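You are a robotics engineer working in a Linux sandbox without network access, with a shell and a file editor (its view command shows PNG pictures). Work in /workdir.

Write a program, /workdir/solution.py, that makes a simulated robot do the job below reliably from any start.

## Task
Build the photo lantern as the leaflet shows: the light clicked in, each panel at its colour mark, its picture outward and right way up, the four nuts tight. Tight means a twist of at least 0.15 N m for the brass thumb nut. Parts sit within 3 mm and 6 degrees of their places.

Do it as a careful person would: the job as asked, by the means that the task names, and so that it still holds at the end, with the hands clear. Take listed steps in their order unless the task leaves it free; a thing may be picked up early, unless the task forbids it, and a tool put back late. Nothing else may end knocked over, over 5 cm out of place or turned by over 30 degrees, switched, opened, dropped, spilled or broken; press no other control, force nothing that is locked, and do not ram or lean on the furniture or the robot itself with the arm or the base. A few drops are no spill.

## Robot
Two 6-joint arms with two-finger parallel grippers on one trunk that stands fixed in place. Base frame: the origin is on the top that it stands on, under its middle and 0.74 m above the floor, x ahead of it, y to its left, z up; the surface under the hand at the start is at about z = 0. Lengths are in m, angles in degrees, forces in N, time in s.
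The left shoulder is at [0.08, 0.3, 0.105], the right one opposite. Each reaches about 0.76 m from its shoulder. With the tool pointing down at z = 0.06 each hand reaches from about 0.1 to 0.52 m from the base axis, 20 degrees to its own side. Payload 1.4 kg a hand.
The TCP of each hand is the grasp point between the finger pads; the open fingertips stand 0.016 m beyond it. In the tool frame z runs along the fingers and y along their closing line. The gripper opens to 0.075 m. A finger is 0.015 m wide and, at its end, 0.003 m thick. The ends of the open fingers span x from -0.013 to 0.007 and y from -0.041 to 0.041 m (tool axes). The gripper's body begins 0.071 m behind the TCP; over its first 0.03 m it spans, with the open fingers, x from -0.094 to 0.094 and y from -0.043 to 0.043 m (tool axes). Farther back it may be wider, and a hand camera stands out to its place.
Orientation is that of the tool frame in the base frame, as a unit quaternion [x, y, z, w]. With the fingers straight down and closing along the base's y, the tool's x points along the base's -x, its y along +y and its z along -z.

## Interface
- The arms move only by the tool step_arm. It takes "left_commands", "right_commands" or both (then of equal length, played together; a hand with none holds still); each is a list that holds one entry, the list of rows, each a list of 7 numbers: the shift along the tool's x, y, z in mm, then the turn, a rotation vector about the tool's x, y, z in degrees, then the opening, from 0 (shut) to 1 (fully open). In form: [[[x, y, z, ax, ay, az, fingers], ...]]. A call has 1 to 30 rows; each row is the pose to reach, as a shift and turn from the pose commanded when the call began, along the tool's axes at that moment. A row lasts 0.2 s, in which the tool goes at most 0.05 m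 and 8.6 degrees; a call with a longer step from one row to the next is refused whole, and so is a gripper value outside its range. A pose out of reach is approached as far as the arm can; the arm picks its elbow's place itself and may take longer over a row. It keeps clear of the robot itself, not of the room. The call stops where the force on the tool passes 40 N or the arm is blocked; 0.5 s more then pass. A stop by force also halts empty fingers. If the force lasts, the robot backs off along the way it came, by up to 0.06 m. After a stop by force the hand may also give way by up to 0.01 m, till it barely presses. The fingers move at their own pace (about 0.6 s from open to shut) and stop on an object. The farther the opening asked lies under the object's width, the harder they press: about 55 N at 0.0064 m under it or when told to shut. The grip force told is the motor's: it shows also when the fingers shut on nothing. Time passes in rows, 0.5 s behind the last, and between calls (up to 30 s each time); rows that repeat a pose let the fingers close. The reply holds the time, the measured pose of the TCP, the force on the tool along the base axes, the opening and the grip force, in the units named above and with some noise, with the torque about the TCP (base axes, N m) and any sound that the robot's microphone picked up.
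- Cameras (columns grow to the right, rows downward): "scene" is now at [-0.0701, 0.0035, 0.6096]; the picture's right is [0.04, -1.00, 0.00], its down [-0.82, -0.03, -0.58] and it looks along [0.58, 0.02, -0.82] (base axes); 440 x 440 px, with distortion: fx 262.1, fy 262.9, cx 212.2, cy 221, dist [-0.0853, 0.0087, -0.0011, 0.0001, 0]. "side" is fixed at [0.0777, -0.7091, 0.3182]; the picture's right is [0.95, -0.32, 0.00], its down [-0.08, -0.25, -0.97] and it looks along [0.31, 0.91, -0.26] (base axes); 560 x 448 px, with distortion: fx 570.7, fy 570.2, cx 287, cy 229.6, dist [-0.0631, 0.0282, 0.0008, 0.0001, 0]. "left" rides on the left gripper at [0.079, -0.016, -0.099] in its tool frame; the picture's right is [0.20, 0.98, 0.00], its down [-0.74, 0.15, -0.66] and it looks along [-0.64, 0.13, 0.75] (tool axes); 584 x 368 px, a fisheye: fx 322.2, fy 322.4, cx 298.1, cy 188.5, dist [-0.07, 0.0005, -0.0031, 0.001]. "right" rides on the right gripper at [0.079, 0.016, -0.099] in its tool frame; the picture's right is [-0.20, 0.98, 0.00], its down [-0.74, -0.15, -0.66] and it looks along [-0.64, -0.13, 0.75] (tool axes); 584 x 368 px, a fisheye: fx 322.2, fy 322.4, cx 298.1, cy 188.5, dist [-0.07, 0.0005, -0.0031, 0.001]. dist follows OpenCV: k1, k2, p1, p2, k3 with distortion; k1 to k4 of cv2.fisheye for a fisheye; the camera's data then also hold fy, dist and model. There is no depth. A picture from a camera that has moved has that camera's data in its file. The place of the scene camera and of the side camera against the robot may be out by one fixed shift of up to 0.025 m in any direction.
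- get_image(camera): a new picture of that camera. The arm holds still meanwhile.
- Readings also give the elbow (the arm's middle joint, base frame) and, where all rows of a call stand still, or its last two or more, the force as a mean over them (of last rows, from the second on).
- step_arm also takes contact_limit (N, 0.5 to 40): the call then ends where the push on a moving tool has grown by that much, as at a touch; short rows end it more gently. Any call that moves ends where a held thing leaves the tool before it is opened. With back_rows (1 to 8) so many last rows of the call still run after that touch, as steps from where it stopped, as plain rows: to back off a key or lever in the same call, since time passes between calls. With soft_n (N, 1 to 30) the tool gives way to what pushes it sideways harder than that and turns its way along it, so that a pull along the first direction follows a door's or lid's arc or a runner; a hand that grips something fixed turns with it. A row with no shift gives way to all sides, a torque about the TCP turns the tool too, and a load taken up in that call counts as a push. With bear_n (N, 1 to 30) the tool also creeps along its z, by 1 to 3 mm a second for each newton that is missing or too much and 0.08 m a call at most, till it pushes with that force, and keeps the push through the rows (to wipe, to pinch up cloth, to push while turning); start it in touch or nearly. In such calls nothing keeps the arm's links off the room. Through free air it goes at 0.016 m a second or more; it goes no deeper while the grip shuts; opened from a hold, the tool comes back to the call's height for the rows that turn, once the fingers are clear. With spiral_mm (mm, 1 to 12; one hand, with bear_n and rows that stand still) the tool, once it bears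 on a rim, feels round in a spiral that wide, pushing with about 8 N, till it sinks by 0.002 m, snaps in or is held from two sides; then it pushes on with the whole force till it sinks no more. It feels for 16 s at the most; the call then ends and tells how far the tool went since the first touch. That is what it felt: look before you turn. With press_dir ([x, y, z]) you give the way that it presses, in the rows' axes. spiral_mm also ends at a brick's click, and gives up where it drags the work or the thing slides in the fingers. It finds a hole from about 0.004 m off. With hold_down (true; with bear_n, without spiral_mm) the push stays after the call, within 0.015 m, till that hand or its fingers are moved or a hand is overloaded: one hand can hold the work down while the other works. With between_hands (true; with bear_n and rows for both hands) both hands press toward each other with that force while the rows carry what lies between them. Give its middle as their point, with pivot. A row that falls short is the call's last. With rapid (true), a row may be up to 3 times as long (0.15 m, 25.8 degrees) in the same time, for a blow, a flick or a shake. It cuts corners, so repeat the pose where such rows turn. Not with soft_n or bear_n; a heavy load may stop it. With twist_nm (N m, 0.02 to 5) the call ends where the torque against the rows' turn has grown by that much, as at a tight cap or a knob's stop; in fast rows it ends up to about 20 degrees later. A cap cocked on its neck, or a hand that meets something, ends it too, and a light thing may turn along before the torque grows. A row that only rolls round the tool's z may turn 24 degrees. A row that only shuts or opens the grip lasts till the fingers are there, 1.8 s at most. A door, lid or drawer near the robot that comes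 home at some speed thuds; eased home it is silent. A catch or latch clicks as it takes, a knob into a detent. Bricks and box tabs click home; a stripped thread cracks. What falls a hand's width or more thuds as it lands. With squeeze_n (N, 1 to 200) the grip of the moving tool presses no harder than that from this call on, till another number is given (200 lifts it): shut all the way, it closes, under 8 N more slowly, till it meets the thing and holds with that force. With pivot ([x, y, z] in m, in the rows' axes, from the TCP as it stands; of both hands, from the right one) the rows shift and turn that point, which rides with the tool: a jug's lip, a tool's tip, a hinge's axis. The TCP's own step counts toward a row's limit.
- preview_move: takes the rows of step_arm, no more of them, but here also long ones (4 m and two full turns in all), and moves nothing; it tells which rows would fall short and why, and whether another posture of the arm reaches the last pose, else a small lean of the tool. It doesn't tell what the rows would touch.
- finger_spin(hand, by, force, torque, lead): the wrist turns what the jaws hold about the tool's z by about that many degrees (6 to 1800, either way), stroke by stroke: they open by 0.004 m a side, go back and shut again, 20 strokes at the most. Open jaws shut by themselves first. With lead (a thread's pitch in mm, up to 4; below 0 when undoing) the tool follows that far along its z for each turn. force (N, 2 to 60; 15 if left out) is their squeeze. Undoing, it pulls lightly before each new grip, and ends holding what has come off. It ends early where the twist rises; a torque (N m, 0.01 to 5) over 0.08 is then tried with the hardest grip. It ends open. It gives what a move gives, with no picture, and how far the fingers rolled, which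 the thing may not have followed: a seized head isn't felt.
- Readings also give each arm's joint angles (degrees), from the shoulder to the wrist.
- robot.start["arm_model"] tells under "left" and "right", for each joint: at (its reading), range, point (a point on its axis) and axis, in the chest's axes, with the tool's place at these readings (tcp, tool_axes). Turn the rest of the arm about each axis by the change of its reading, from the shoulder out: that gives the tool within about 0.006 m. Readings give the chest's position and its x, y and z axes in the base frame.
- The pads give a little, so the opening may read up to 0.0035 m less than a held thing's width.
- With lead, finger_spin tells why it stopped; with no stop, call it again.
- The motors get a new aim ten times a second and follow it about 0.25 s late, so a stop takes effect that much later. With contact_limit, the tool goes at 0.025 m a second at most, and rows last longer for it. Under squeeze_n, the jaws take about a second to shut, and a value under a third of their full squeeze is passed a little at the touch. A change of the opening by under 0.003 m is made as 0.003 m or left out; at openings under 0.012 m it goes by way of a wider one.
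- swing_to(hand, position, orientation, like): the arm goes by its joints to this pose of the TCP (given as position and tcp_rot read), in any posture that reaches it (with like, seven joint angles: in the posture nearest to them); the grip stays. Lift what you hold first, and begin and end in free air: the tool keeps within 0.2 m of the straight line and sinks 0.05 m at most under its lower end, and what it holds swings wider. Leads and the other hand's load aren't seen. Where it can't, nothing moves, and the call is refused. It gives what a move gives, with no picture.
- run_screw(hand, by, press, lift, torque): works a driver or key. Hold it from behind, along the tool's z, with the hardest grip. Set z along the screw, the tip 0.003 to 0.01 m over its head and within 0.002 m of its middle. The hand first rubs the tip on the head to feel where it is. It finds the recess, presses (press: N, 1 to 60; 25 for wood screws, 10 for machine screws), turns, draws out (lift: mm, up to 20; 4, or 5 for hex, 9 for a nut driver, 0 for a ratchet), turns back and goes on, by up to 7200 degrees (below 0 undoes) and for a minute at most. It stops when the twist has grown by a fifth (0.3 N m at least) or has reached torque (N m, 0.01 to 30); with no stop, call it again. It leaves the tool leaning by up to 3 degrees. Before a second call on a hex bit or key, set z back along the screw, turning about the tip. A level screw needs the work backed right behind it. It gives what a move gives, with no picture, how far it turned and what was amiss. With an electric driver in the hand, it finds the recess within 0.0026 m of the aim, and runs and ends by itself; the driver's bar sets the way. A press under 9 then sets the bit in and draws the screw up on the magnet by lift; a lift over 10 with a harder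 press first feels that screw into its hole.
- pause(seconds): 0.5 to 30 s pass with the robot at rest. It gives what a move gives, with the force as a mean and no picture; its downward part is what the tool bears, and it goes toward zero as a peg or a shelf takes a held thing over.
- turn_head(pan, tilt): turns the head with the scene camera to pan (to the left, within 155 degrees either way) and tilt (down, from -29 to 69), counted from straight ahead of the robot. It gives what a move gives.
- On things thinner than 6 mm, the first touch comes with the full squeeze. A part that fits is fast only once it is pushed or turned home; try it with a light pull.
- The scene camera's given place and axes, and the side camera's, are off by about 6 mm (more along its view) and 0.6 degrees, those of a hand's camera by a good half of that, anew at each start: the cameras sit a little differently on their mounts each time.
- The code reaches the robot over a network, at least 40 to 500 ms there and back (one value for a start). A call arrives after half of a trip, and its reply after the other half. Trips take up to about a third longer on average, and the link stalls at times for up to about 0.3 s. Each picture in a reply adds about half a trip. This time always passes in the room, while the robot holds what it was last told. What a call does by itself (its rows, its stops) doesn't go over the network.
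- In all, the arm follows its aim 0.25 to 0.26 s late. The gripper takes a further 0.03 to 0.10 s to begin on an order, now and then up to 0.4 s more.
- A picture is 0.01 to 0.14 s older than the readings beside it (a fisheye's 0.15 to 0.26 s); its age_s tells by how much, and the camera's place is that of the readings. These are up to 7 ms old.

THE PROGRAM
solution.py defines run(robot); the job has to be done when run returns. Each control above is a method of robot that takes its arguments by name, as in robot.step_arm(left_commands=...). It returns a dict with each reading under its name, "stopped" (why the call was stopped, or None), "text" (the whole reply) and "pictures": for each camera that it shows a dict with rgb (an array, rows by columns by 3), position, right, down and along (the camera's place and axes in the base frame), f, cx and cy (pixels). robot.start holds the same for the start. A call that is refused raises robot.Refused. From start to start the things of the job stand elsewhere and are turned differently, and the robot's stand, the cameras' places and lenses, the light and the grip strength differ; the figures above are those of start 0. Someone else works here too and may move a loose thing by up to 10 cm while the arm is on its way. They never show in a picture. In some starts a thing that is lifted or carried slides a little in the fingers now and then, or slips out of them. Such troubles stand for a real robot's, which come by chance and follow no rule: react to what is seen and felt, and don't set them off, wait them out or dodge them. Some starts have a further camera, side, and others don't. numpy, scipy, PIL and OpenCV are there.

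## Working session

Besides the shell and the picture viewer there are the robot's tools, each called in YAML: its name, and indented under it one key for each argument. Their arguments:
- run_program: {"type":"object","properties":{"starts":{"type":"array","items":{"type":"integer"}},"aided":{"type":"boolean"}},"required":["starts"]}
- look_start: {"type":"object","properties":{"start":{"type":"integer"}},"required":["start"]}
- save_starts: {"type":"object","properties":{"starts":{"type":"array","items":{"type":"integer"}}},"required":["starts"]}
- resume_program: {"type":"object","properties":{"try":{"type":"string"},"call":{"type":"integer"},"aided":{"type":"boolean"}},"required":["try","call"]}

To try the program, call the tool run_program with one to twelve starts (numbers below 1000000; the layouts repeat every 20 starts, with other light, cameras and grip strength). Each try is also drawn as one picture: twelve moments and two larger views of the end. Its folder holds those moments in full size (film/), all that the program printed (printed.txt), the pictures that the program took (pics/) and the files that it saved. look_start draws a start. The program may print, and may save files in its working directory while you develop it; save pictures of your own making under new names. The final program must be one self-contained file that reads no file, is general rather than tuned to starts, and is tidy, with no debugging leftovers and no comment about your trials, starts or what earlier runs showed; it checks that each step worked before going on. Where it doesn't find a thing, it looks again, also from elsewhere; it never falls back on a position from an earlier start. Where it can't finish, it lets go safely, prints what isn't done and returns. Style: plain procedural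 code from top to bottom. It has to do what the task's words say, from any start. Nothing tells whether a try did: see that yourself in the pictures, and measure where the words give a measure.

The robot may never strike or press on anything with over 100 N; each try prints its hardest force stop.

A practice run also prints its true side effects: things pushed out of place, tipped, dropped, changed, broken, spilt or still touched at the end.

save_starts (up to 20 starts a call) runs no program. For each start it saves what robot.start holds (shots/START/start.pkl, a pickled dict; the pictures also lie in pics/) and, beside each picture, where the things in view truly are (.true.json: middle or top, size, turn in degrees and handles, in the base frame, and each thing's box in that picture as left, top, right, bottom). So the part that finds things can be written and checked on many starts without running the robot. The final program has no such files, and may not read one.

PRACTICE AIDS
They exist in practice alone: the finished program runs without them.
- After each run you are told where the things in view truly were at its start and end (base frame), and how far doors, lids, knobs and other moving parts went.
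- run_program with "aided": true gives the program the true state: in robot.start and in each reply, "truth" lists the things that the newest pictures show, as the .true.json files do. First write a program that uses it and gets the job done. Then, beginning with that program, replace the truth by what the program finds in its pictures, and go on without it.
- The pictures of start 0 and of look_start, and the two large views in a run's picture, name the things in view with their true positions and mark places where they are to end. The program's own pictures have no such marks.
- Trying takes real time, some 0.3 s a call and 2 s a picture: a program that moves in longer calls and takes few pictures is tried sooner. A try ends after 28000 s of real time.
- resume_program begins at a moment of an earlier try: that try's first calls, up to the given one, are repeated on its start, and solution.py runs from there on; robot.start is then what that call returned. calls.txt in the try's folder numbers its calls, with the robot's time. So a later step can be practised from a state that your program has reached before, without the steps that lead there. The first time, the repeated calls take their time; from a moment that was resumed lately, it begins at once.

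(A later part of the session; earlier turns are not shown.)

```bash
cd /workdir && cat src/seek.py src/fallen.py
```

```text
# ---------------------------------------------------------------- finding the loose parts

# The parts that have no known place, as the pins and the stands are for the posts and the panels.
loose = []
# For each panel, the looks of its picture as it stood in its stand.
faces = {}
CELL, MAP_HEIGHT = 2.0, 16.0
MAP = np.stack(np.meshgrid(np.arange(-260, 240, CELL), np.arange(-470, 471, CELL), indexing="ij"), -1)


def table_map(pic, T):
    """A picture with the kit at T in its camera, redrawn as a map of the table: red, green and blue."""
    image = sample(pic["rgb"], project(pic, carry(T, np.dstack([MAP, np.full(MAP.shape[:2], MAP_HEIGHT)]))))
    return cv2.split(image.astype(np.float32) + 6)


def shifted(image, x, y):
    return sample(image, np.indices(image.shape).transpose(1, 2, 0)[..., ::-1] + np.array([y, x]) / CELL)


def blob_score(image, radius, around):
    """How far round spots stand out from nearly all their surroundings."""
    outside = np.sort([shifted(cv2.GaussianBlur(image, (0, 0), 1.2), x, y) for x, y in ring(0, 0, around, 10)], 0)
    return cv2.GaussianBlur(image, (0, 0), radius / CELL / 2) - outside[-3]


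def nut_score(red, green, blue):
    brass = (green - blue) / (green + blue) * np.clip((red / green - 1) * 8, 0, 1) * np.clip(green / red * 5 - 2, 0, 1)
    return blob_score(brass, 9, 20) / 0.16, 0 * red


def light_score(red, green, blue):
    white = np.log(np.minimum(green, blue))
    return blob_score(np.maximum(white, np.median(white[90:200, 80:390])), 17, 33) / 0.3, 0 * red


def roof_score(red, green, blue):
    """How well a brown square, at its best turn, stands out along its rim."""
    brown = cv2.GaussianBlur(np.minimum((red - green) / (red + green), (green - blue) / (green + blue)), (0, 0), 1)
    scores = []
    for yaw in range(0, 90, 5):
        rim = [(R @ (54, y), R @ (66, y)) for R in (turn(yaw + k * 90)[:2, :2] for k in range(4)) for y in (-45, 0, 45)]
        total = sum(np.clip((shifted(brown, *a) - shifted(brown, *b)) / 0.05, -0.5, 1) for a, b in rim)
        scores.append(cv2.GaussianBlur(total / 7, (0, 0), 1.5))
    return np.max(scores, 0), np.argmax(scores, 0) * 5.0


# For each kind of loose part: its score, the height of what is seen of it, and its least distance to another.
LOOKS = {"roof": (roof_score, 6, 90), "light": (light_score, 19, 40), "nut": (nut_score, 13, 21)}


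def ground_at(kind, x, y, margin=0.0):
    """The height of what a kind of part would lie on: the table, the mat, the base or the roof."""
    middle = {"roof": MAT_TOP, "nut": MAT_TOP if "roof" in loose else ROOF_TOP}.get(kind, BASE_TOP)
    on_mat = (abs(x - 22.2) < 135 + margin) & (abs(y) < 320 + margin)
    return np.where(np.maximum(abs(x), abs(y)) < 60 + margin, middle, MAT_TOP * on_mat)[()]


def ways_to_lie(kind, x, y, yaw):
    """The poses in which a part seen at x, y can rest, the usual one first."""
    lies = [pose(R=turn(yaw))]
    if kind == "post":
        lies += [pose((0, 0, 10), turn(yaw) @ rot((0, 90, 0))) @ pose((0, 0, -POST_HEIGHT / 2))]
    if kind == "nut":
        lies += [pose((0, 0, NUT_HEIGHT), rot((180, 0, 0)))]
        lies += [pose((0, 0, 11.4), turn(way) @ rot((0, slope, 0))) @ pose((0, 0, -middle))
                 for slope, middle in ((90, 10), (52.5, 10.9)) for way in range(0, 360, 30)]
    levels = dict.fromkeys(ground_at(kind, x, y, margin) for margin in ((20,) if kind == "roof" else (0, 8, -8)))
    return [pose((x, y, z)) @ lie for lie in lies for z in levels]


def put_loose(name, T):
    """Notes a part as lying at about T; it is surer of its height and slope than of its place."""
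    kind = kind_of(name)
    shape = KINDS[kind]["shape"]
    middle = shape["centre"] if KINDS[kind]["flat"] else (0, 0, 5 if kind == "roof" else 10)
    x, y, _ = carry(T, middle)
    uneven = ground_at(kind, x, y, shape["radius"] / 2) != ground_at(kind, x, y, -shape["radius"] / 2)
    slope = 4 if uneven or KINDS[kind]["flat"] and tilt_of(T) > 25 else 0.4
    spin = 3 if kind in ("roof", "post", "panel") else 10 if abs(T[2, 2]) < 0.8 else 0.1
    put(name, T, along_axes(T, (4, 4, slope / 2, slope, slope, spin)), None, shape, middle)


def known_in(T):
    return {name: (thing["shape"], T @ place_of(name)) for name, thing in things.items() if name not in BOUNDS}


def spots_in(pic, T, kind):
    """The places (x, y, turn, score) at which a kind of part seems to lie, the likeliest first."""
    score_of, height, apart = LOOKS[kind]
    score, yaw = score_of(*table_map(pic, T))
    known, eye = known_in(T), inv(T)[:3, 3]
    twins = [part for name, part in known.items() if kind_of(name) == kind]
    spots = []
    while score.max() > 1 and len(spots) < 8:
        cell = np.unravel_index(score.argmax(), score.shape)
        way = (*MAP[cell], MAP_HEIGHT) - eye
        for level in (ROOF_TOP, BASE_TOP, MAT_TOP, 0):
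            point = eye + way * (level + height - eye[2]) / way[2]
            if ground_at(kind, *point[:2], 3) >= level:
                break
        around = carry(T, np.c_[ring(*point[:2], height / 2, 8), np.full(8, point[2])])
        shown = in_picture(pic, project(pic, around))
        shown &= ~hidden(around, all_but(known), margin=1) & ~hidden(around * 2, twins, margin=3)
        if shown.sum() > 3 and room_at(point[None], "room") > 0 and room_at(point[None], "robot") > -20:
            spots.append(np.r_[point[:2], yaw[cell], score[cell]])
        score[np.linalg.norm(MAP - MAP[cell], axis=2) < apart] = 0
    log("   spots", kind, np.array(spots[:5])[:, [0, 1, 3]].round(1).tolist() if spots else "")  #DBG
    return spots


def overview():
    """Swings both arms aside and takes a picture with the head's camera; gives it with the kit's pose in it."""
    for hand in HANDS:
        rest(hand, 40)
    pic = dict(link["robot"].get_image(camera="scene")["pictures"]["scene"])
    return pic, align_scene(pic)


def survey(name):
    """Notes where the head's camera shows the loose parts.

    Gives the picture, the kit's pose in it, and the likely spots for the named part."""
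    pic, T = overview()
    names = [part for part in dict.fromkeys([name, *loose]) if kind_of(part) in LOOKS]
    for part in names:
        things.pop(part, None)
    spots = {}
    for kind in LOOKS:
        sought = [part for part in names if kind_of(part) == kind]
        spots[kind] = spots_in(pic, T, kind) if sought else []
        for part, spot in zip(sought, spots[kind]):
            put_loose(part, ways_to_lie(kind, *spot[:3])[0])
    return pic, T, spots.get(kind_of(name))


def inspect(name, poses, least=0.55):
    """Looks closely whether a part lies in one of these poses, and notes the best; no other part may be taken for it."""
    put_loose(name, poses[0])
    shape = things[name]["shape"]
    target = carry(poses[0], shape["centre"])
    for hand in nearest_hands(target):
        rest(other(hand))
        if not go_and_watch(hand, target, [name], (), np.array([135, 165, 205, 255, 315]) + shape["radius"]):
            continue
        pic = look(hand)
        sight([pic], "board")
        blockers = all_but(blockers_for(hand), name)
        shares = []
        DBG["mute"] = True  #DBG
        for T in poses:
            put_loose(name, T)
            shares.append(match([(pic, blockers)], name)[0])
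        DBG["mute"] = False  #DBG
        log("   inspect", name, int(np.argmax(shares)), np.sort(shares)[::-1][:4])  #DBG
        put_loose(name, poses[int(np.argmax(shares))])
        if max(shares) > least and sight([pic], name):
            middle = carry(place_of(name), [shape["centre"]])
            return all(room_at(middle, part) > 0 for part in things if part not in (name, *loose, *BOUNDS))
        put_loose(name, poses[0])
    return False


def view_from(hand, target, aside=0.0):
    """A picture of the table round target from a hand's camera, with the kit's pose in it; None if out of reach."""
    rest(other(hand))
    for lean, away in ((12, 270), (25, 290), (40, 310), (55, 330)):
        try:
            travel(hand, view_pose(hand, target, facing(bearing(hand, target) + aside, lean), away), OPEN)
        except Failed:
            continue
        pic = look(hand)
        sight([pic], "board")
        return pic, inv(tool(hand) @ mount_of(hand))


def find_loose(name):
    """Finds the light, the roof or a nut with the head's camera, or else with the hands' from all round."""
    kind, looked_at = kind_of(name), []
    for target in (None, None, None, (-60, -170), (-60, 170), (70, -130), (70, 130), (-30, -330), (-30, 330),
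                   (-140, 0), (0, 0), None):
        if target is None:
            spots = survey(name)[2]
        else:
            things.pop(name, None)
            view = view_from(nearest_hands(target)[0], np.array([*target, MAT_TOP]))
            spots = spots_in(*view, kind) if view else []
        spots = [spot for spot in spots if all(np.hypot(*(spot - each)[:2]) > 10 for each in looked_at)]
        for spot in spots[:2 if target else 1]:
            looked_at.append(spot)
            for part in loose:
                if kind_of(part) == kind and part in things and np.hypot(*(place_of(part)[:2, 3] - spot[:2])) < 12:
                    del things[part]
            if inspect(name, ways_to_lie(kind, *spot[:3])):
                return True
    return False


def face_in(pic, T, blockers):
    """The pixels of a grid on the picture of a panel at T in the camera, and which of them are in view."""
    points = carry(T, [(1.5, y, z) for z in np.arange(6, 83, 2) for y in np.arange(-32, 33, 2)])
    uv = project(pic, points)
    return uv[None], in_picture(pic, uv) & ~hidden(points, blockers, margin=2, skip=3) & (inv(T)[0, 3] > 0.3 * np.linalg.norm(T[:3, 3]))


def pattern_of(pic, uv):
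    """The detail of a panel's picture, without the shading across it."""
    light = np.log(sample(colours(pic), uv)[0, :, 0] + 0.01).reshape(39, 33)
    return (cv2.GaussianBlur(light, (0, 0), 0.8) - cv2.GaussianBlur(light, (0, 0), 5)).ravel()


def read_panels():
    """Looks at the panels in their stands, tells them apart by colour, and keeps how each picture looks upright."""
    counts = np.zeros((len(PANELS), len(SIDES)))
    for n, target in enumerate([(60, -152, 60), (60, -260, 60), None, (60, -206, 90)]):
        view = overview() if target is None else view_from("right", np.array(target))
        if view:
            pic, T = view
            masks = colour_masks(pic)
            for k, name in enumerate(PANELS):
                if target and sight([pic], name):
                    T = inv(tool("right") @ mount_of("right"))
                parts = blockers_for("right") if target else known_in(T)
                uv, shown = face_in(pic, parts[name][1], all_but(parts, name))
                counts[k] += [sample(masks[colour], uv)[0, shown].sum() for colour in SIDES]
                faces.setdefault(name, []).append((pattern_of(pic, uv), shown))
        shares = counts / (counts.sum(1, keepdims=True) + 50)
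        log("panel colours", shares.ravel(), [f[-1][1].mean().round(2) for f in faces.values()])  #DBG
        colours_found = linear_sum_assignment(-shares)[1]
        if n and np.sort(shares[range(len(PANELS)), colours_found])[1] > 0.55:
            return {list(SIDES)[k]: name for k, name in zip(colours_found, PANELS)}
    raise Failed("the panels' colours couldn't be told apart")


# ---------------------------------------------------------------- finding a fallen post or panel

def changes(pic, before):
    """How surely each pixel of the head camera's picture differs from an earlier one, from 0 to 1."""
    now, then = (cv2.GaussianBlur(np.sqrt(each["rgb"].astype(np.float32)), (0, 0), 0.7) for each in (pic, before))
    return cv2.GaussianBlur(np.clip(np.linalg.norm(now - then, axis=2) - 1, 0, 1), (0, 0), 1)


def covered(pic, parts):
    """The pixels of a picture that these (shape, pose in the camera) parts cover."""
    rows, columns = pic["rgb"].shape[:2]
    pixels = np.stack(np.meshgrid(np.arange(0.5, columns, 2), np.arange(0.5, rows, 2)), -1)
    mask = hidden(rays(pic, pixels) * 2000, parts, margin=2.5).reshape(pixels.shape[:2])
    return cv2.resize(mask.astype(np.float32), (columns, rows))


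def carried(poses, points):
    """The places of some points of a body in each of many poses."""
    poses = poses.astype(np.float32)
    return points.astype(np.float32) @ poses[:, :3, :3].transpose(0, 2, 1) + poses[:, None, :3, 3]


def pixels_of(pic, T, poses, points):
    return project(pic, carried(T @ poses, points))


def at_pixels(images, uv, *index):
    column, row = np.moveaxis(np.clip(uv + 0.5, 0, np.array(images.shape[:-3:-1]) - 1).astype(int), -1, 0)
    return images[(*index, row, column)]


def edge_score(pic, T, free, shape, poses, blur):
    """How well the edges on the faces that a body turns to the camera match a picture, in each of many poses."""
    E = shape["edges"][:: len(shape["edges"]) // 130 + 1]
    outward = unit(np.cross(E[:, 3:6], E[:, 6:9]))
    outward *= np.sign(((E[:, :3] - shape["centre"]) * outward).sum(1))[:, None]
    ways = unit(np.linalg.inv(T @ poses)[:, :3, 3] - shape["centre"])
    uv = pixels_of(pic, T, poses, E[:, :3])
    along = pixels_of(pic, T, poses, E[:, :3] + E[:, 3:6]) - uv
    way = np.round(np.arctan2(-along[..., 0], along[..., 1]) * 8 / np.pi).astype(int) % 8
    found = at_pixels(edge_maps(pic, blur) * free, uv, way) * blur ** 0.7
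    dark = E[:, 9] < 0
    light = cv2.GaussianBlur(np.log(colours(pic)[..., 0] + 0.01), (0, 0), blur * 0.6)
    outside, inside = (at_pixels(light, pixels_of(pic, T, poses, E[dark, :3] + E[dark, 6:9] * k)) for k in (-3, 2.3))
    found[:, dark] = np.tanh((outside - inside) * 2 * blur) * 0.5 * at_pixels(free, uv[:, dark])
    weight = np.maximum(ways @ outward.T, 0) * np.linalg.norm(along, axis=2)
    return (found * weight).sum(1) / weight.sum(1)


def stirred(poses, centre, shift, spin, chance):
    """Poses, each moved and turned about its centre by chance."""
    moves = np.tile(np.eye(4), (len(poses), 1, 1))
    sizes = chance.uniform(0.3, 1.3, (len(poses), 1))
    moves[:, :3, :3] = Rotation.from_rotvec(chance.normal(0, spin, (len(poses), 3)) * sizes, degrees=True).as_matrix()
    moves[:, :3, 3] = centre - moves[:, :3, :3] @ centre + chance.normal(0, shift, (len(poses), 3)) * sizes
    return poses @ moves


def best_apart(poses, scores, shape, apart, n):
    """The n best poses of a box, of which no two have all their corners within so many mm."""
    order = np.argsort(-scores)[:1500]
    corners = np.array([(*corner, z) for corner in rect(0, 0, 1, 1) for z in (0, 1)]) * shape["points"].max(0)
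    corners = carried(poses[order], corners)
    kept = []
    while len(order) and len(kept) < n:
        kept.append(order[0])
        far = np.linalg.norm(corners[:, :, None] - corners[0], axis=3).min(2).max(1) > apart
        order, corners = order[far], corners[far]
    return poses[kept]


def fallen_poses(kind, gate, ways, views):
    """The likeliest poses of a part that lies on some rays of the first view and within its gate, by all views' edges."""
    shape, chance, n = KINDS[kind]["shape"], np.random.default_rng(0), 40000
    pic, T, _ = views[0]
    centre, eye = shape["centre"], inv(T)[:3, 3]
    inner = centre + chance.uniform(-0.95, 0.95, (40, 3)) * (shape["points"].max(0) - centre)
    outer = shape["points"][:: len(shape["points"]) // 40 + 1]

    def misfit(poses):
        x, y, z = carried(poses, outer).T
        gap = (z - ground_at(kind, x, y, -3)).min(0)
        outside = 0.85 - at_pixels(gate, pixels_of(pic, T, poses, inner)).mean(1)
        return 0.5 * np.maximum(outside, 0) + 0.02 * np.maximum(-gap - 1.5, 0) + 0.002 * np.maximum(gap, 0)

    slopes = np.where(chance.random(n) < 0.7, np.abs(chance.normal(0, 16, n)), chance.uniform(0, 95, n))
    angles = np.c_[chance.uniform(0, 360, n), 90 - slopes, chance.uniform(0, 360, n)]
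    poses = np.tile(np.eye(4), (n, 1, 1))
    poses[:, :3, :3] = Rotation.from_euler("ZYZ" if kind == "post" else "ZYX", angles, degrees=True).as_matrix()
    heights = chance.choice([0, 10, 10, 10, 18, 25, 32], n) - carried(poses, outer - centre)[..., 2].min(1)
    ways = ways[chance.integers(len(ways), size=n)]
    poses[:, :3, 3] = eye + ways * ((heights - eye[2]) / ways[:, 2])[:, None] - poses[:, :3, :3] @ centre
    best = poses = poses[np.argsort(misfit(poses))[:8000]]
    for blur, shift, spin, keep in ((3, 5, 7, 120), (3, 4, 7, 80), (2, 3, 5, 60), (1.5, 2, 4, 40), (1, 1.5, 3, 30), (1, 3, 0, 12)):
        scores = sum(edge_score(*view, shape, poses, blur) for view in views) / len(views) - misfit(poses)
        best = best_apart(poses, scores, shape, 2 + shift, keep)
        poses = np.vstack([best, stirred(np.repeat(best, 5000 // keep, 0), centre, shift, spin, chance)])
    log("   fallen", len(views), scores.max().round(2), carry(best[0], centre), tilt_of(best[0]).round())  #DBG
    return best


def find_fallen(name):
    """Finds a post or a panel by what has changed since its step began, as the head's camera shows it."""
    kind = kind_of(name)
    shape = KINDS[kind]["shape"]
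    things.pop(name, None)
    pic, T, _ = survey(name)
    before, start = link["before"]

    def view_of(pic, T):
        parts = blockers_for(pic["hand"]) if "hand" in pic else known_in(T)
        return pic, T, 1 - covered(pic, all_but(parts, "board", "base"))

    scene, old_place = view_of(pic, T), covered(pic, [(shape, T @ start)])
    changed = np.minimum(changes(pic, before), 1 - old_place)
    gate = np.maximum(changed, 0.65 * np.maximum(old_place, 1 - scene[2]))
    rows, columns = np.nonzero(gate > 0.6)
    ways, eye = rays(pic, np.c_[columns, rows]) @ T[:3, :3], inv(T)[:3, 3]
    spots = eye + ways * (30 - eye[2]) / ways[:, 2:]
    unexplained = (changed[rows, columns] > 0.8) & (np.abs(spots[:, 0] + 30) < 230) & (np.abs(spots[:, 1]) < 420)
    for _ in range(4):
        if unexplained.sum() > 15:
            target = carry(fallen_poses(kind, gate, ways[unexplained], [scene])[0], shape["centre"])
        else:
            target = carry(start, shape["centre"])
        off = np.linalg.norm(spots - target, axis=1)
        things.pop(name, None)
        views = [scene]
        for hand, aside in [(hand, aside) for aside in (0, 45, -45) for hand in nearest_hands(target)]:
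            view = view_from(hand, target, aside) if len(views) < 4 else None
            views += [view_of(*view)] if view else []
        if inspect(name, [*fallen_poses(kind, gate, ways[off < off.min() + 65], views), start], 0.6):
            return True
        if unexplained.sum() <= 15:
            break
        unexplained &= off > off.min() + 50
    return False


def locate(name, again):
    """Finds a part that isn't where it belongs: where it last was, or else anywhere."""
    if again and name in things and inspect(name, [lifted(place_of(name), height) for height in (0, 4, 8, 13)], 0.7):
        return
    if not (find_loose if kind_of(name) in LOOKS else find_fallen)(name):
        things.pop(name, None)
        raise Failed("the %s wasn't found" % name)
    things[name]["fallen"] = kind_of(name) not in LOOKS
```

```bash
cd /workdir && cat src/arm.py src/plan.py
```

```text
# ---------------------------------------------------------------- the arms

HANDS = ("left", "right")
SIDE_OF = {"left": 1, "right": -1}
JOINTS = [0, 1, 3, 4, 5, 6]
# For each joint: its play and its lag from friction (degrees), the give of its link (degrees per N m)
# and the stiffness of its drive (N m per degree).
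BACKLASH = np.array([0.13, 0.02, 0.01, 0.01, 0.06, 0.02])
FRICTION = np.array([0.2, 0.3, 0.2, 0.22, 0.22, 0.22])
FLEX = np.array([0, 0.06, 0.14, 0.1, 0.54, 0.49])
STIFFNESS = np.array([1.3, 1.3, 1.3, 0.14, 0.14, 0.14])
OPEN = 75.0

arms = {}
link = {}


class Failed(Exception):
    """A step that could not be done."""


def other(hand):
    return "left" if hand == "right" else "right"


def read_pose(reply, hand):
    return pose(np.array(reply[hand + "_position"]) * 1000, Rotation.from_quat(reply[hand + "_tcp_rot"]).as_matrix())


def set_up_arms(robot):
    link["robot"] = robot
    link["snapped"] = False
    start = robot.start
    for hand in HANDS:
        model = start["arm_model"][hand]
        home = pose(read_pose(start, hand)[:3, 3], Rotation.from_matrix(np.array(model["tool_axes"]).T).as_matrix())
        at = np.array(model["at"])[JOINTS]
        arms[hand] = {
            "at": at, "home": home, "limits": np.array(model["range"])[JOINTS],
            "points": (np.array(model["point"])[JOINTS] - model["tcp"]) * 1000 + home[:3, 3],
            "axes": unit(np.array(model["axis"])[JOINTS]),
            "mount": inv(home) @ stated_pose(start["pictures"][hand]), "seen_from": home,
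            "q": at.copy(), "aim": at.copy(), "goal": at.copy(), "slack": at.copy(), "sag": np.zeros(6),
            "jaws": OPEN, "gap": start[hand + "_opening"] * 1000}


def chain(hand, q):
    """The tool's pose in the robot's frame at joint angles q, with the joints' points and axes."""
    arm = arms[hand]
    R, shift, points, axes = np.eye(3), np.zeros(3), [], []
    for point, axis, spin in zip(arm["points"], arm["axes"], arm["axes"] * np.radians(q - arm["at"])[:, None]):
        points.append(R @ point + shift)
        axes.append(R @ axis)
        R = R @ cv2.Rodrigues(spin)[0]
        shift = points[-1] - R @ point
    return pose(shift, R) @ arm["home"], np.array(points), np.array(axes)


def jacobian(hand, q, tip=(0, 0, 0)):
    """Shift of a point of the tool (mm) and its turn (degrees) for each degree of each joint."""
    T, points, axes = chain(hand, q)
    return np.vstack([np.radians(np.cross(axes, carry(T, tip) - points)).T, axes.T])


def difference(T, now):
    return np.r_[T[:3, 3] - now[:3, 3], rvec(T[:3, :3] @ now[:3, :3].T)]


def solve(hand, forward, T, q):
    """Joint angles near q at which forward(q) is T, and their margin to the joints' ends."""
    q = np.array(q, float)
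    weight = np.array([1, 1, 1, 3, 3, 3])
    for _ in range(25):
        miss = difference(T, forward(q)) * weight
        if np.abs(miss).max() < 0.01:
            limits = arms[hand]["limits"]
            return q, np.minimum(q - limits[:, 0], limits[:, 1] - q).min()
        J = jacobian(hand, q) * weight[:, None]
        step = np.linalg.solve(J.T @ J + 1e-3 * np.eye(6), J.T @ miss)
        q += step * min(1, 25 / np.abs(step).max())
    return q, -180.0


def note_joints(hand, q):
    """Takes in joint readings; behind each, the link stays put until its play is used up."""
    arms[hand]["q"] = q
    arms[hand]["slack"] = np.clip(arms[hand]["slack"], q - BACKLASH, q + BACKLASH)


def note_reply(reply):
    """Blends the rounded readings of the tool's pose and of the joints."""
    weight = np.array([14, 14, 14, 28, 28, 28])
    for hand in HANDS:
        q = np.array(reply[hand + "_joint angles"])[JOINTS]
        J = jacobian(hand, q) * weight[:, None]
        miss = difference(read_pose(reply, hand), chain(hand, q)[0]) * weight
        note_joints(hand, q + np.linalg.solve(J.T @ J + 25 ** 2 * np.eye(6), J.T @ miss))
        arms[hand]["gap"] = reply[hand + "_opening"] * 1000
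        arms[hand]["force"] = np.array(reply[hand + "_contact_force"])
        arms[hand]["torque"] = np.array(reply[hand + "_ft_torque"])
    sounds = " ".join(line for line in reply["text"].splitlines() if line.startswith("heard"))
    link["snapped"] |= "snap" in sounds or "click" in sounds
    return reply


def take_up_aim(hand):
    """After a stop the commanded pose is unknown, so it is set anew to where the arm is."""
    arm = arms[hand]
    arm["aim"], arm["goal"] = arm["q"].copy(), arm["q"].copy()
    T = chain(hand, arm["aim"])[0]
    try:
        note_reply(link["robot"].swing_to(hand=hand, position=(T[:3, 3] / 1000).tolist(),
                                          orientation=Rotation.from_matrix(T[:3, :3]).as_quat().tolist(),
                                          like=np.insert(arm["aim"], 2, 0).tolist()))
    except link["robot"].Refused:
        arm["aim"] = arm["q"] + arm["sag"]
    log("   took up aim", arm["aim"] - arm["q"])  #DBG


def play(hand, aims, jaws=None, **options):
    """Sends joint aims as rows, with one opening (mm) or one for each row."""
    arm = arms[hand]
    jaws = np.broadcast_to(arm["jaws"] if jaws is None else jaws, len(aims))
    while len(aims):
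        back = inv(chain(hand, arm["aim"])[0])
        moves = np.array([six(back @ chain(hand, q)[0]) for q in aims[:30]])
        turns = np.r_[np.linalg.norm(np.diff(moves[:, 3:], axis=0), axis=1), np.inf]
        n = 1 + np.argmax(turns > (25 if options.get("rapid") else 8.5))
        part, aims, gaps, jaws = aims[:n], aims[n:], jaws[:n], jaws[n:]
        rows = np.c_[moves[:n], np.clip(gaps / OPEN, 0, 1)].tolist()
        try:
            reply = link["robot"].step_arm(**{hand + "_commands": [rows]}, **options)
        except link["robot"].Refused as reason:
            arm["goal"] = arm["aim"] - arm["sag"]
            raise Failed("a move of the %s arm was refused: %s" % (hand, reason))
        held_back = arm["aim"] - arm["q"]
        held_back -= np.clip(held_back, -3 * FRICTION, 3 * FRICTION)
        for q in part[:-1]:
            note_joints(hand, np.clip(arm["q"], q - held_back - FRICTION, q - held_back + FRICTION))
        note_reply(reply)
        arm["aim"], arm["jaws"] = np.array(part[-1]), gaps[-1]
        log_reply(hand, reply)  #DBG
        if reply["stopped"] or "out of reach" in reply["text"]:
            take_up_aim(hand)
            raise Failed("the %s arm was stopped: %s" % (hand, reply["stopped"] or "out of reach"))


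def in_rows(hand, start, aims, shift=40.0, spin=7.5):
    """The aims, with others put between them wherever a step is too long for one row."""
    rows, before = [], chain(hand, start)[0]
    for q in aims:
        after = chain(hand, q)[0]
        step = difference(after, before)
        n = int(max(np.linalg.norm(step[:3]) / shift, np.linalg.norm(step[3:]) / spin)) + 1
        rows += list(np.linspace(start, q, n + 1)[1:])
        start, before = q, after
    return rows


def lead_along(hand, path):
    """Aims that take the joints along a path, leading each by its play and by what friction and load hold it back."""
    arm = arms[hand]
    last = arm["goal"]
    lead = np.clip(arm["aim"] - last - arm["sag"], -FRICTION, FRICTION)
    trail = first_trail = arm["slack"] - arm["q"]
    aims = []
    for q in path:
        lead = np.clip(lead + 2 * (q - last), -FRICTION, FRICTION)
        trail = np.clip(trail - 2 * (q - last), -BACKLASH, BACKLASH)
        arm["goal"], last = q + first_trail - trail, q
        aims.append(np.clip(arm["goal"] + lead + arm["sag"], arm["limits"][:, 0] + 0.3, arm["limits"][:, 1] - 0.3))
    return aims


def follow(hand, path, jaws=None):
    play(hand, in_rows(hand, arms[hand]["aim"], lead_along(hand, path + path[-1:])), jaws)


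def learn_sag(hand, gain=0.6):
    """After a move through free air: what the joints still lack is put down to the load."""
    arm = arms[hand]
    arm["sag"] += gain * np.clip(arm["goal"] - arm["q"], -1, 1)


def set_jaws(hand, gap, **options):
    play(hand, [arms[hand]["aim"]] * 3, gap, **options)


# ---------------------------------------------------------------- reach, clearance and routes

def facing(yaw, lean=0.0, spin=0.0):
    """Fingers leaning from straight down toward the bearing yaw, then turned by spin about themselves."""
    return turn(yaw) @ rot((0, -lean, 0)) @ turn(spin) @ rot((0, 180, 0))


def lifted(T, height):
    return pose((0, 0, height)) @ T


def foot_of(hand):
    return carry(from_robot(), arms[hand]["points"][0])


def bearing(hand, point):
    """Bearing of a point of the kit's frame from an arm's foot."""
    return heading(np.array(point[:2]) - foot_of(hand)[:2])


def nearest_hands(point):
    return sorted(HANDS, key=lambda hand: np.linalg.norm(foot_of(hand)[:2] - point[:2]))


def reach(hand, T, near=None):
    """Joint readings that put the tool at T, and their margin to the joints' ends."""
    plain = inv(from_robot()) @ T
    if near is None:
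        ahead = heading(carry(plain, (-44, 0, -170)) - arms[hand]["points"][0])
        spin = wrap(np.degrees(np.arctan2(-plain[0, 1], plain[1, 1])) - ahead)
        guess = (-SIDE_OF[hand] * ahead, 15, 85, 60, 90, SIDE_OF[hand] * spin)
        near, margin = solve(hand, lambda q: chain(hand, q)[0], plain, guess)
        if margin < -12:
            return near, margin
    return solve(hand, lambda q: tool_at(hand, q), T, near)


def need(hand, T, near=None):
    q, margin = reach(hand, T, arms[hand]["goal"] if near is None else near)
    if margin < 0:
        raise Failed("a pose is out of the %s arm's reach" % hand)
    return q


def obstacles(hand, later=()):
    """All that an arm can run into: by name the things that it doesn't hold, by number the other arm's parts.

    The other arm counts where it is and in its later postures."""
    parts = {name: (thing["shape"], place_of(name)) for name, thing in things.items() if thing["hand"] != hand}
    arm = arms[other(hand)]
    parts.update(enumerate(part for q in (arm["q"], *later) for part in arm_parts(other(hand), q, arm["jaws"])))
    return parts


def fixtures():
    """The things that no hand holds."""
    return {name: (thing["shape"], place_of(name)) for name, thing in things.items() if not thing["hand"]}


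def distance(points, shape):
    return min((points @ planes[:, :3].T + planes[:, 3]).max(1).min() for planes in shape["solids"])


def room_at(points, name):
    """How far points of the kit's frame stay from a thing."""
    return distance(carry(inv(place_of(name)), points), things[name]["shape"])


def clearance(hand, q, gap, around, close=(), load=True):
    """How far the arm and its load stay from the obstacles, up to 30 mm; those it works on count as 7 mm farther."""
    moving = arm_parts(hand, q, gap)
    moving += [(thing["shape"], moving[0][1] @ in_holder(name))
               for name, thing in things.items() if load and thing["hand"] == hand]
    carried = np.arange(len(moving)) >= 8
    centres = np.array([carry(T, shape["centre"]) for shape, T in moving])
    radii = np.array([shape["radius"] for shape, _ in moving])
    upper_arm = carry(from_robot(), np.linspace(*chain(hand, q)[1][1:3], 8))
    least = min(30, distance(carry(inv(moving[0][1]), upper_arm), CAMERAS[hand]) - 36)
    for name, (shape, T) in around.items():
        back = inv(T)
        extra = 7 if name in close else 0 if isinstance(name, str) else -30 if shape is JOINT else -12
        local = carry(back, centres)
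        bounds = np.min([(local @ planes[:, :3].T + planes[:, 3]).max(1) for planes in shape["solids"]], 0) - radii
        extra += 30 * ((name == "robot") & carried)
        for k in np.nonzero(bounds + extra < least)[0]:
            part, between = moving[k][0], back @ moving[k][1]
            least = min(least, extra[k] + distance(carry(between, part["points"]), shape),
                        extra[k] + distance(carry(inv(between), shape["points"]), part))
    return least


def joint_path(hand, q0, q1):
    ends = difference(chain(hand, q1)[0], chain(hand, q0)[0])
    n = int(max(np.linalg.norm(ends[:3]) / 26, np.linalg.norm(ends[3:]) / 6.5, np.abs(q1 - q0).max() / 6)) + 1
    return list(np.linspace(q0, q1, n + 1)[1:])


def straight_path(hand, T, step=12.0, start=None):
    q = arms[hand]["goal"] if start is None else start
    T0 = tool_at(hand, q)
    way = difference(T, T0)
    n = int(max(np.linalg.norm(way[:3]) / step, np.linalg.norm(way[3:]) / 6)) + 1
    path = []
    for k in range(1, n + 1):
        q = need(hand, pose(T0[:3, 3] + way[:3] * k / n, rot(way[3:] * k / n) @ T0[:3, :3]), q)
        path.append(q)
    return path


def glide(hand, T, step=12.0, jaws=None):
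    """To T in a straight line, by so many mm a row."""
    follow(hand, straight_path(hand, T, step), jaws)


def rest_joints(hand):
    foot = foot_of(hand)
    return reach(hand, pose((foot[0] + 235, foot[1], 250), facing(0, 28)))[0]


def raised(hand, q):
    """Postures above q and back toward the arm's foot, leaning as far forward as the wrist needs for their height."""
    T = tool_at(hand, q)
    ahead = turn(bearing(hand, T[:3, 3]))
    found = []
    for back, height in ((0, 30), (0, 75), (0, 130), (50, 40), (90, 110)):
        for lean in (0, 10, 22, 36):
            R = ahead @ rot((0, -lean, 0)) @ ahead.T @ T[:3, :3]
            above, margin = reach(hand, pose(T[:3, 3] + ahead @ (-back, 0, height), R), q)
            if margin > 1:
                found.append(above)
                break
    return found


def draw_off(hand, rise, jaws=None):
    """Lifts a hand straight up; it leans forward where the wrist needs that."""
    T = tool(hand)
    ahead = turn(bearing(hand, T[:3, 3]))
    path = [arms[hand]["goal"]]
    lean = 0.0
    for height in np.linspace(0, rise, int(rise / 8) + 2)[1:]:
        for lean in lean + np.arange(5) * 2.0:
            R = ahead @ rot((0, -lean, 0)) @ ahead.T @ T[:3, :3]
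            q, margin = reach(hand, pose(T[:3, 3] + (0, 0, height), R), path[-1])
            if margin > 0.5:
                path.append(q)
                break
    follow(hand, path[1:] or path, jaws)


def route(hand, goal, gap):
    """The shortest way to the joint angles goal, by a few postures between, that keeps clear of everything."""
    around = obstacles(hand)
    starts, ends = [arms[hand]["goal"], *raised(hand, arms[hand]["goal"])], [goal, *raised(hand, goal)]
    nodes = starts + ends + [rest_joints(hand)]
    last, rest = len(starts), len(nodes) - 1
    limits = [(tool_at(hand, q)[:3, 3], clearance(hand, q, gap, around) - 1.5) for q in (starts[0], goal)]
    if limits[1][1] < -3:
        raise Failed("the %s arm has no room at its goal" % hand)
    slack = {}

    def slack_of(a, b):
        if (a, b) not in slack:
            slack[a, b] = 0.0
            n = 2 * len(joint_path(hand, nodes[a], nodes[b]))
            for q in np.linspace(nodes[a], nodes[b], n + 1)[1:]:
                point = tool_at(hand, q)[:3, 3]
                wanted = min(18, *(room + 0.12 * np.linalg.norm(point - end) for end, room in limits))
                slack[a, b] = min(slack[a, b], clearance(hand, q, gap, around) - wanted)
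                if slack[a, b] < -8:
                    break
        return slack[a, b]

    ways = [list(dict.fromkeys([0, a, *middle, b, last])) for a in range(last) for b in range(last, rest)
            for middle in ((), (rest,))]
    ways.sort(key=lambda way: sum(np.linalg.norm(nodes[a] - nodes[b]) + 4 for a, b in zip(way, way[1:])))
    for least in (0, -3, -6):
        for way in ways:
            if all(slack_of(a, b) >= least for a, b in zip(way, way[1:])):
                log("   route", hand, way, least)  #DBG
                return [q for a, b in zip(way, way[1:]) for q in joint_path(hand, nodes[a], nodes[b]) + [nodes[b]]]
    raise Failed("the %s arm found no free way" % hand)


def load_of(hand):
    return [name for name in things if holder(name) == hand]


def come_clear(hand):
    """Lifts a hand straight up for as long as it, or what it holds, is within something."""
    around = {name: part for name, part in fixtures().items() if name not in BOUNDS}
    for _ in range(6):
        if clearance(hand, arms[hand]["goal"], arms[hand]["gap"], around) < min(
                0, clearance(hand, arms[hand]["goal"], arms[hand]["gap"], {})):
            log("   come clear", hand)  #DBG
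            draw_off(hand, 20)


def travel(hand, goal, jaws=None, make_way=True):
    """Through free air to a pose or to joint angles; the other arm is parked first if it is in the way."""
    if np.ndim(goal) == 2:
        goal = need(hand, goal, reach(hand, goal)[0])
    come_clear(hand)
    gap = arms[hand]["gap"] if jaws is None else jaws
    try:
        path = route(hand, goal, gap)
    except Failed:
        if not make_way or load_of(other(hand)):
            raise
        log("   make way", hand)  #DBG
        rest(other(hand), 40, False)
        path = route(hand, goal, gap)
    follow(hand, path, jaws)
    learn_sag(hand)


def rest(hand, aside=0.0, make_way=True):
    """Parks an arm high up, swung outward by at least so many degrees."""
    q = rest_joints(hand)
    q[0] = min(q[0] - aside, arms[hand]["goal"][0]) if np.abs(arms[hand]["goal"] - q)[1:].max() < 3 else q[0] - aside
    if np.abs(arms[hand]["goal"] - q).max() > 3:
        travel(hand, q, None, make_way)


def view_pose(hand, target, R, distance, below=14.0):
    """Tool pose with the axes R whose camera sees target at this distance, so many degrees clear of its axis."""
    way = rot((below, 0, 0)) @ (0, 0, 1)
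    return pose(np.array(target, float) - R @ carry(mount_of(hand), way * distance), R)


def in_view(hand, q, name):
    """The points of a thing's edges, in the kit's frame, that a hand's camera would see from the joint angles q."""
    parts = blockers_for(hand, q)
    shape, T = parts[name]
    seen = visible_pieces(link["robot"].start["pictures"][hand], shape, T, all_but(parts, name))
    return carry(tool_at(hand, q) @ mount_of(hand) @ T, seen[:, :3])


def go_and_watch(hand, target, names, later=(), distances=(170, 205, 240, 280, 330)):
    """Takes an empty hand to where its camera sees most of the named things near the point target."""
    around = obstacles(hand, later)
    views = []
    for yaw in bearing(hand, target) + np.array([0, 30, -30, 60, -60]):
        for lean in (14, 28, 42, 55, 66):
            for distance in distances:
                q, margin = reach(hand, view_pose(hand, target, facing(yaw, lean), distance, 12))
                if margin < 2 or clearance(hand, q, OPEN, around) < 16:
                    continue
                score = (150 / distance) ** 2
                for name in names:
                    off = np.linalg.norm(in_view(hand, q, name) - target, axis=1)
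                    score *= (0.5 + (1 / (1 + (off / 40) ** 2)).sum()) ** (1.5 / len(names))
                views.append((-score, yaw, lean, distance, q))
                break
    for view in sorted(views, key=lambda view: view[0])[:5]:
        log("   watch", hand, names, np.array(view[:4]))  #DBG
        try:
            travel(hand, view[-1], OPEN, False)
            return True
        except Failed:
            continue
    return False
```

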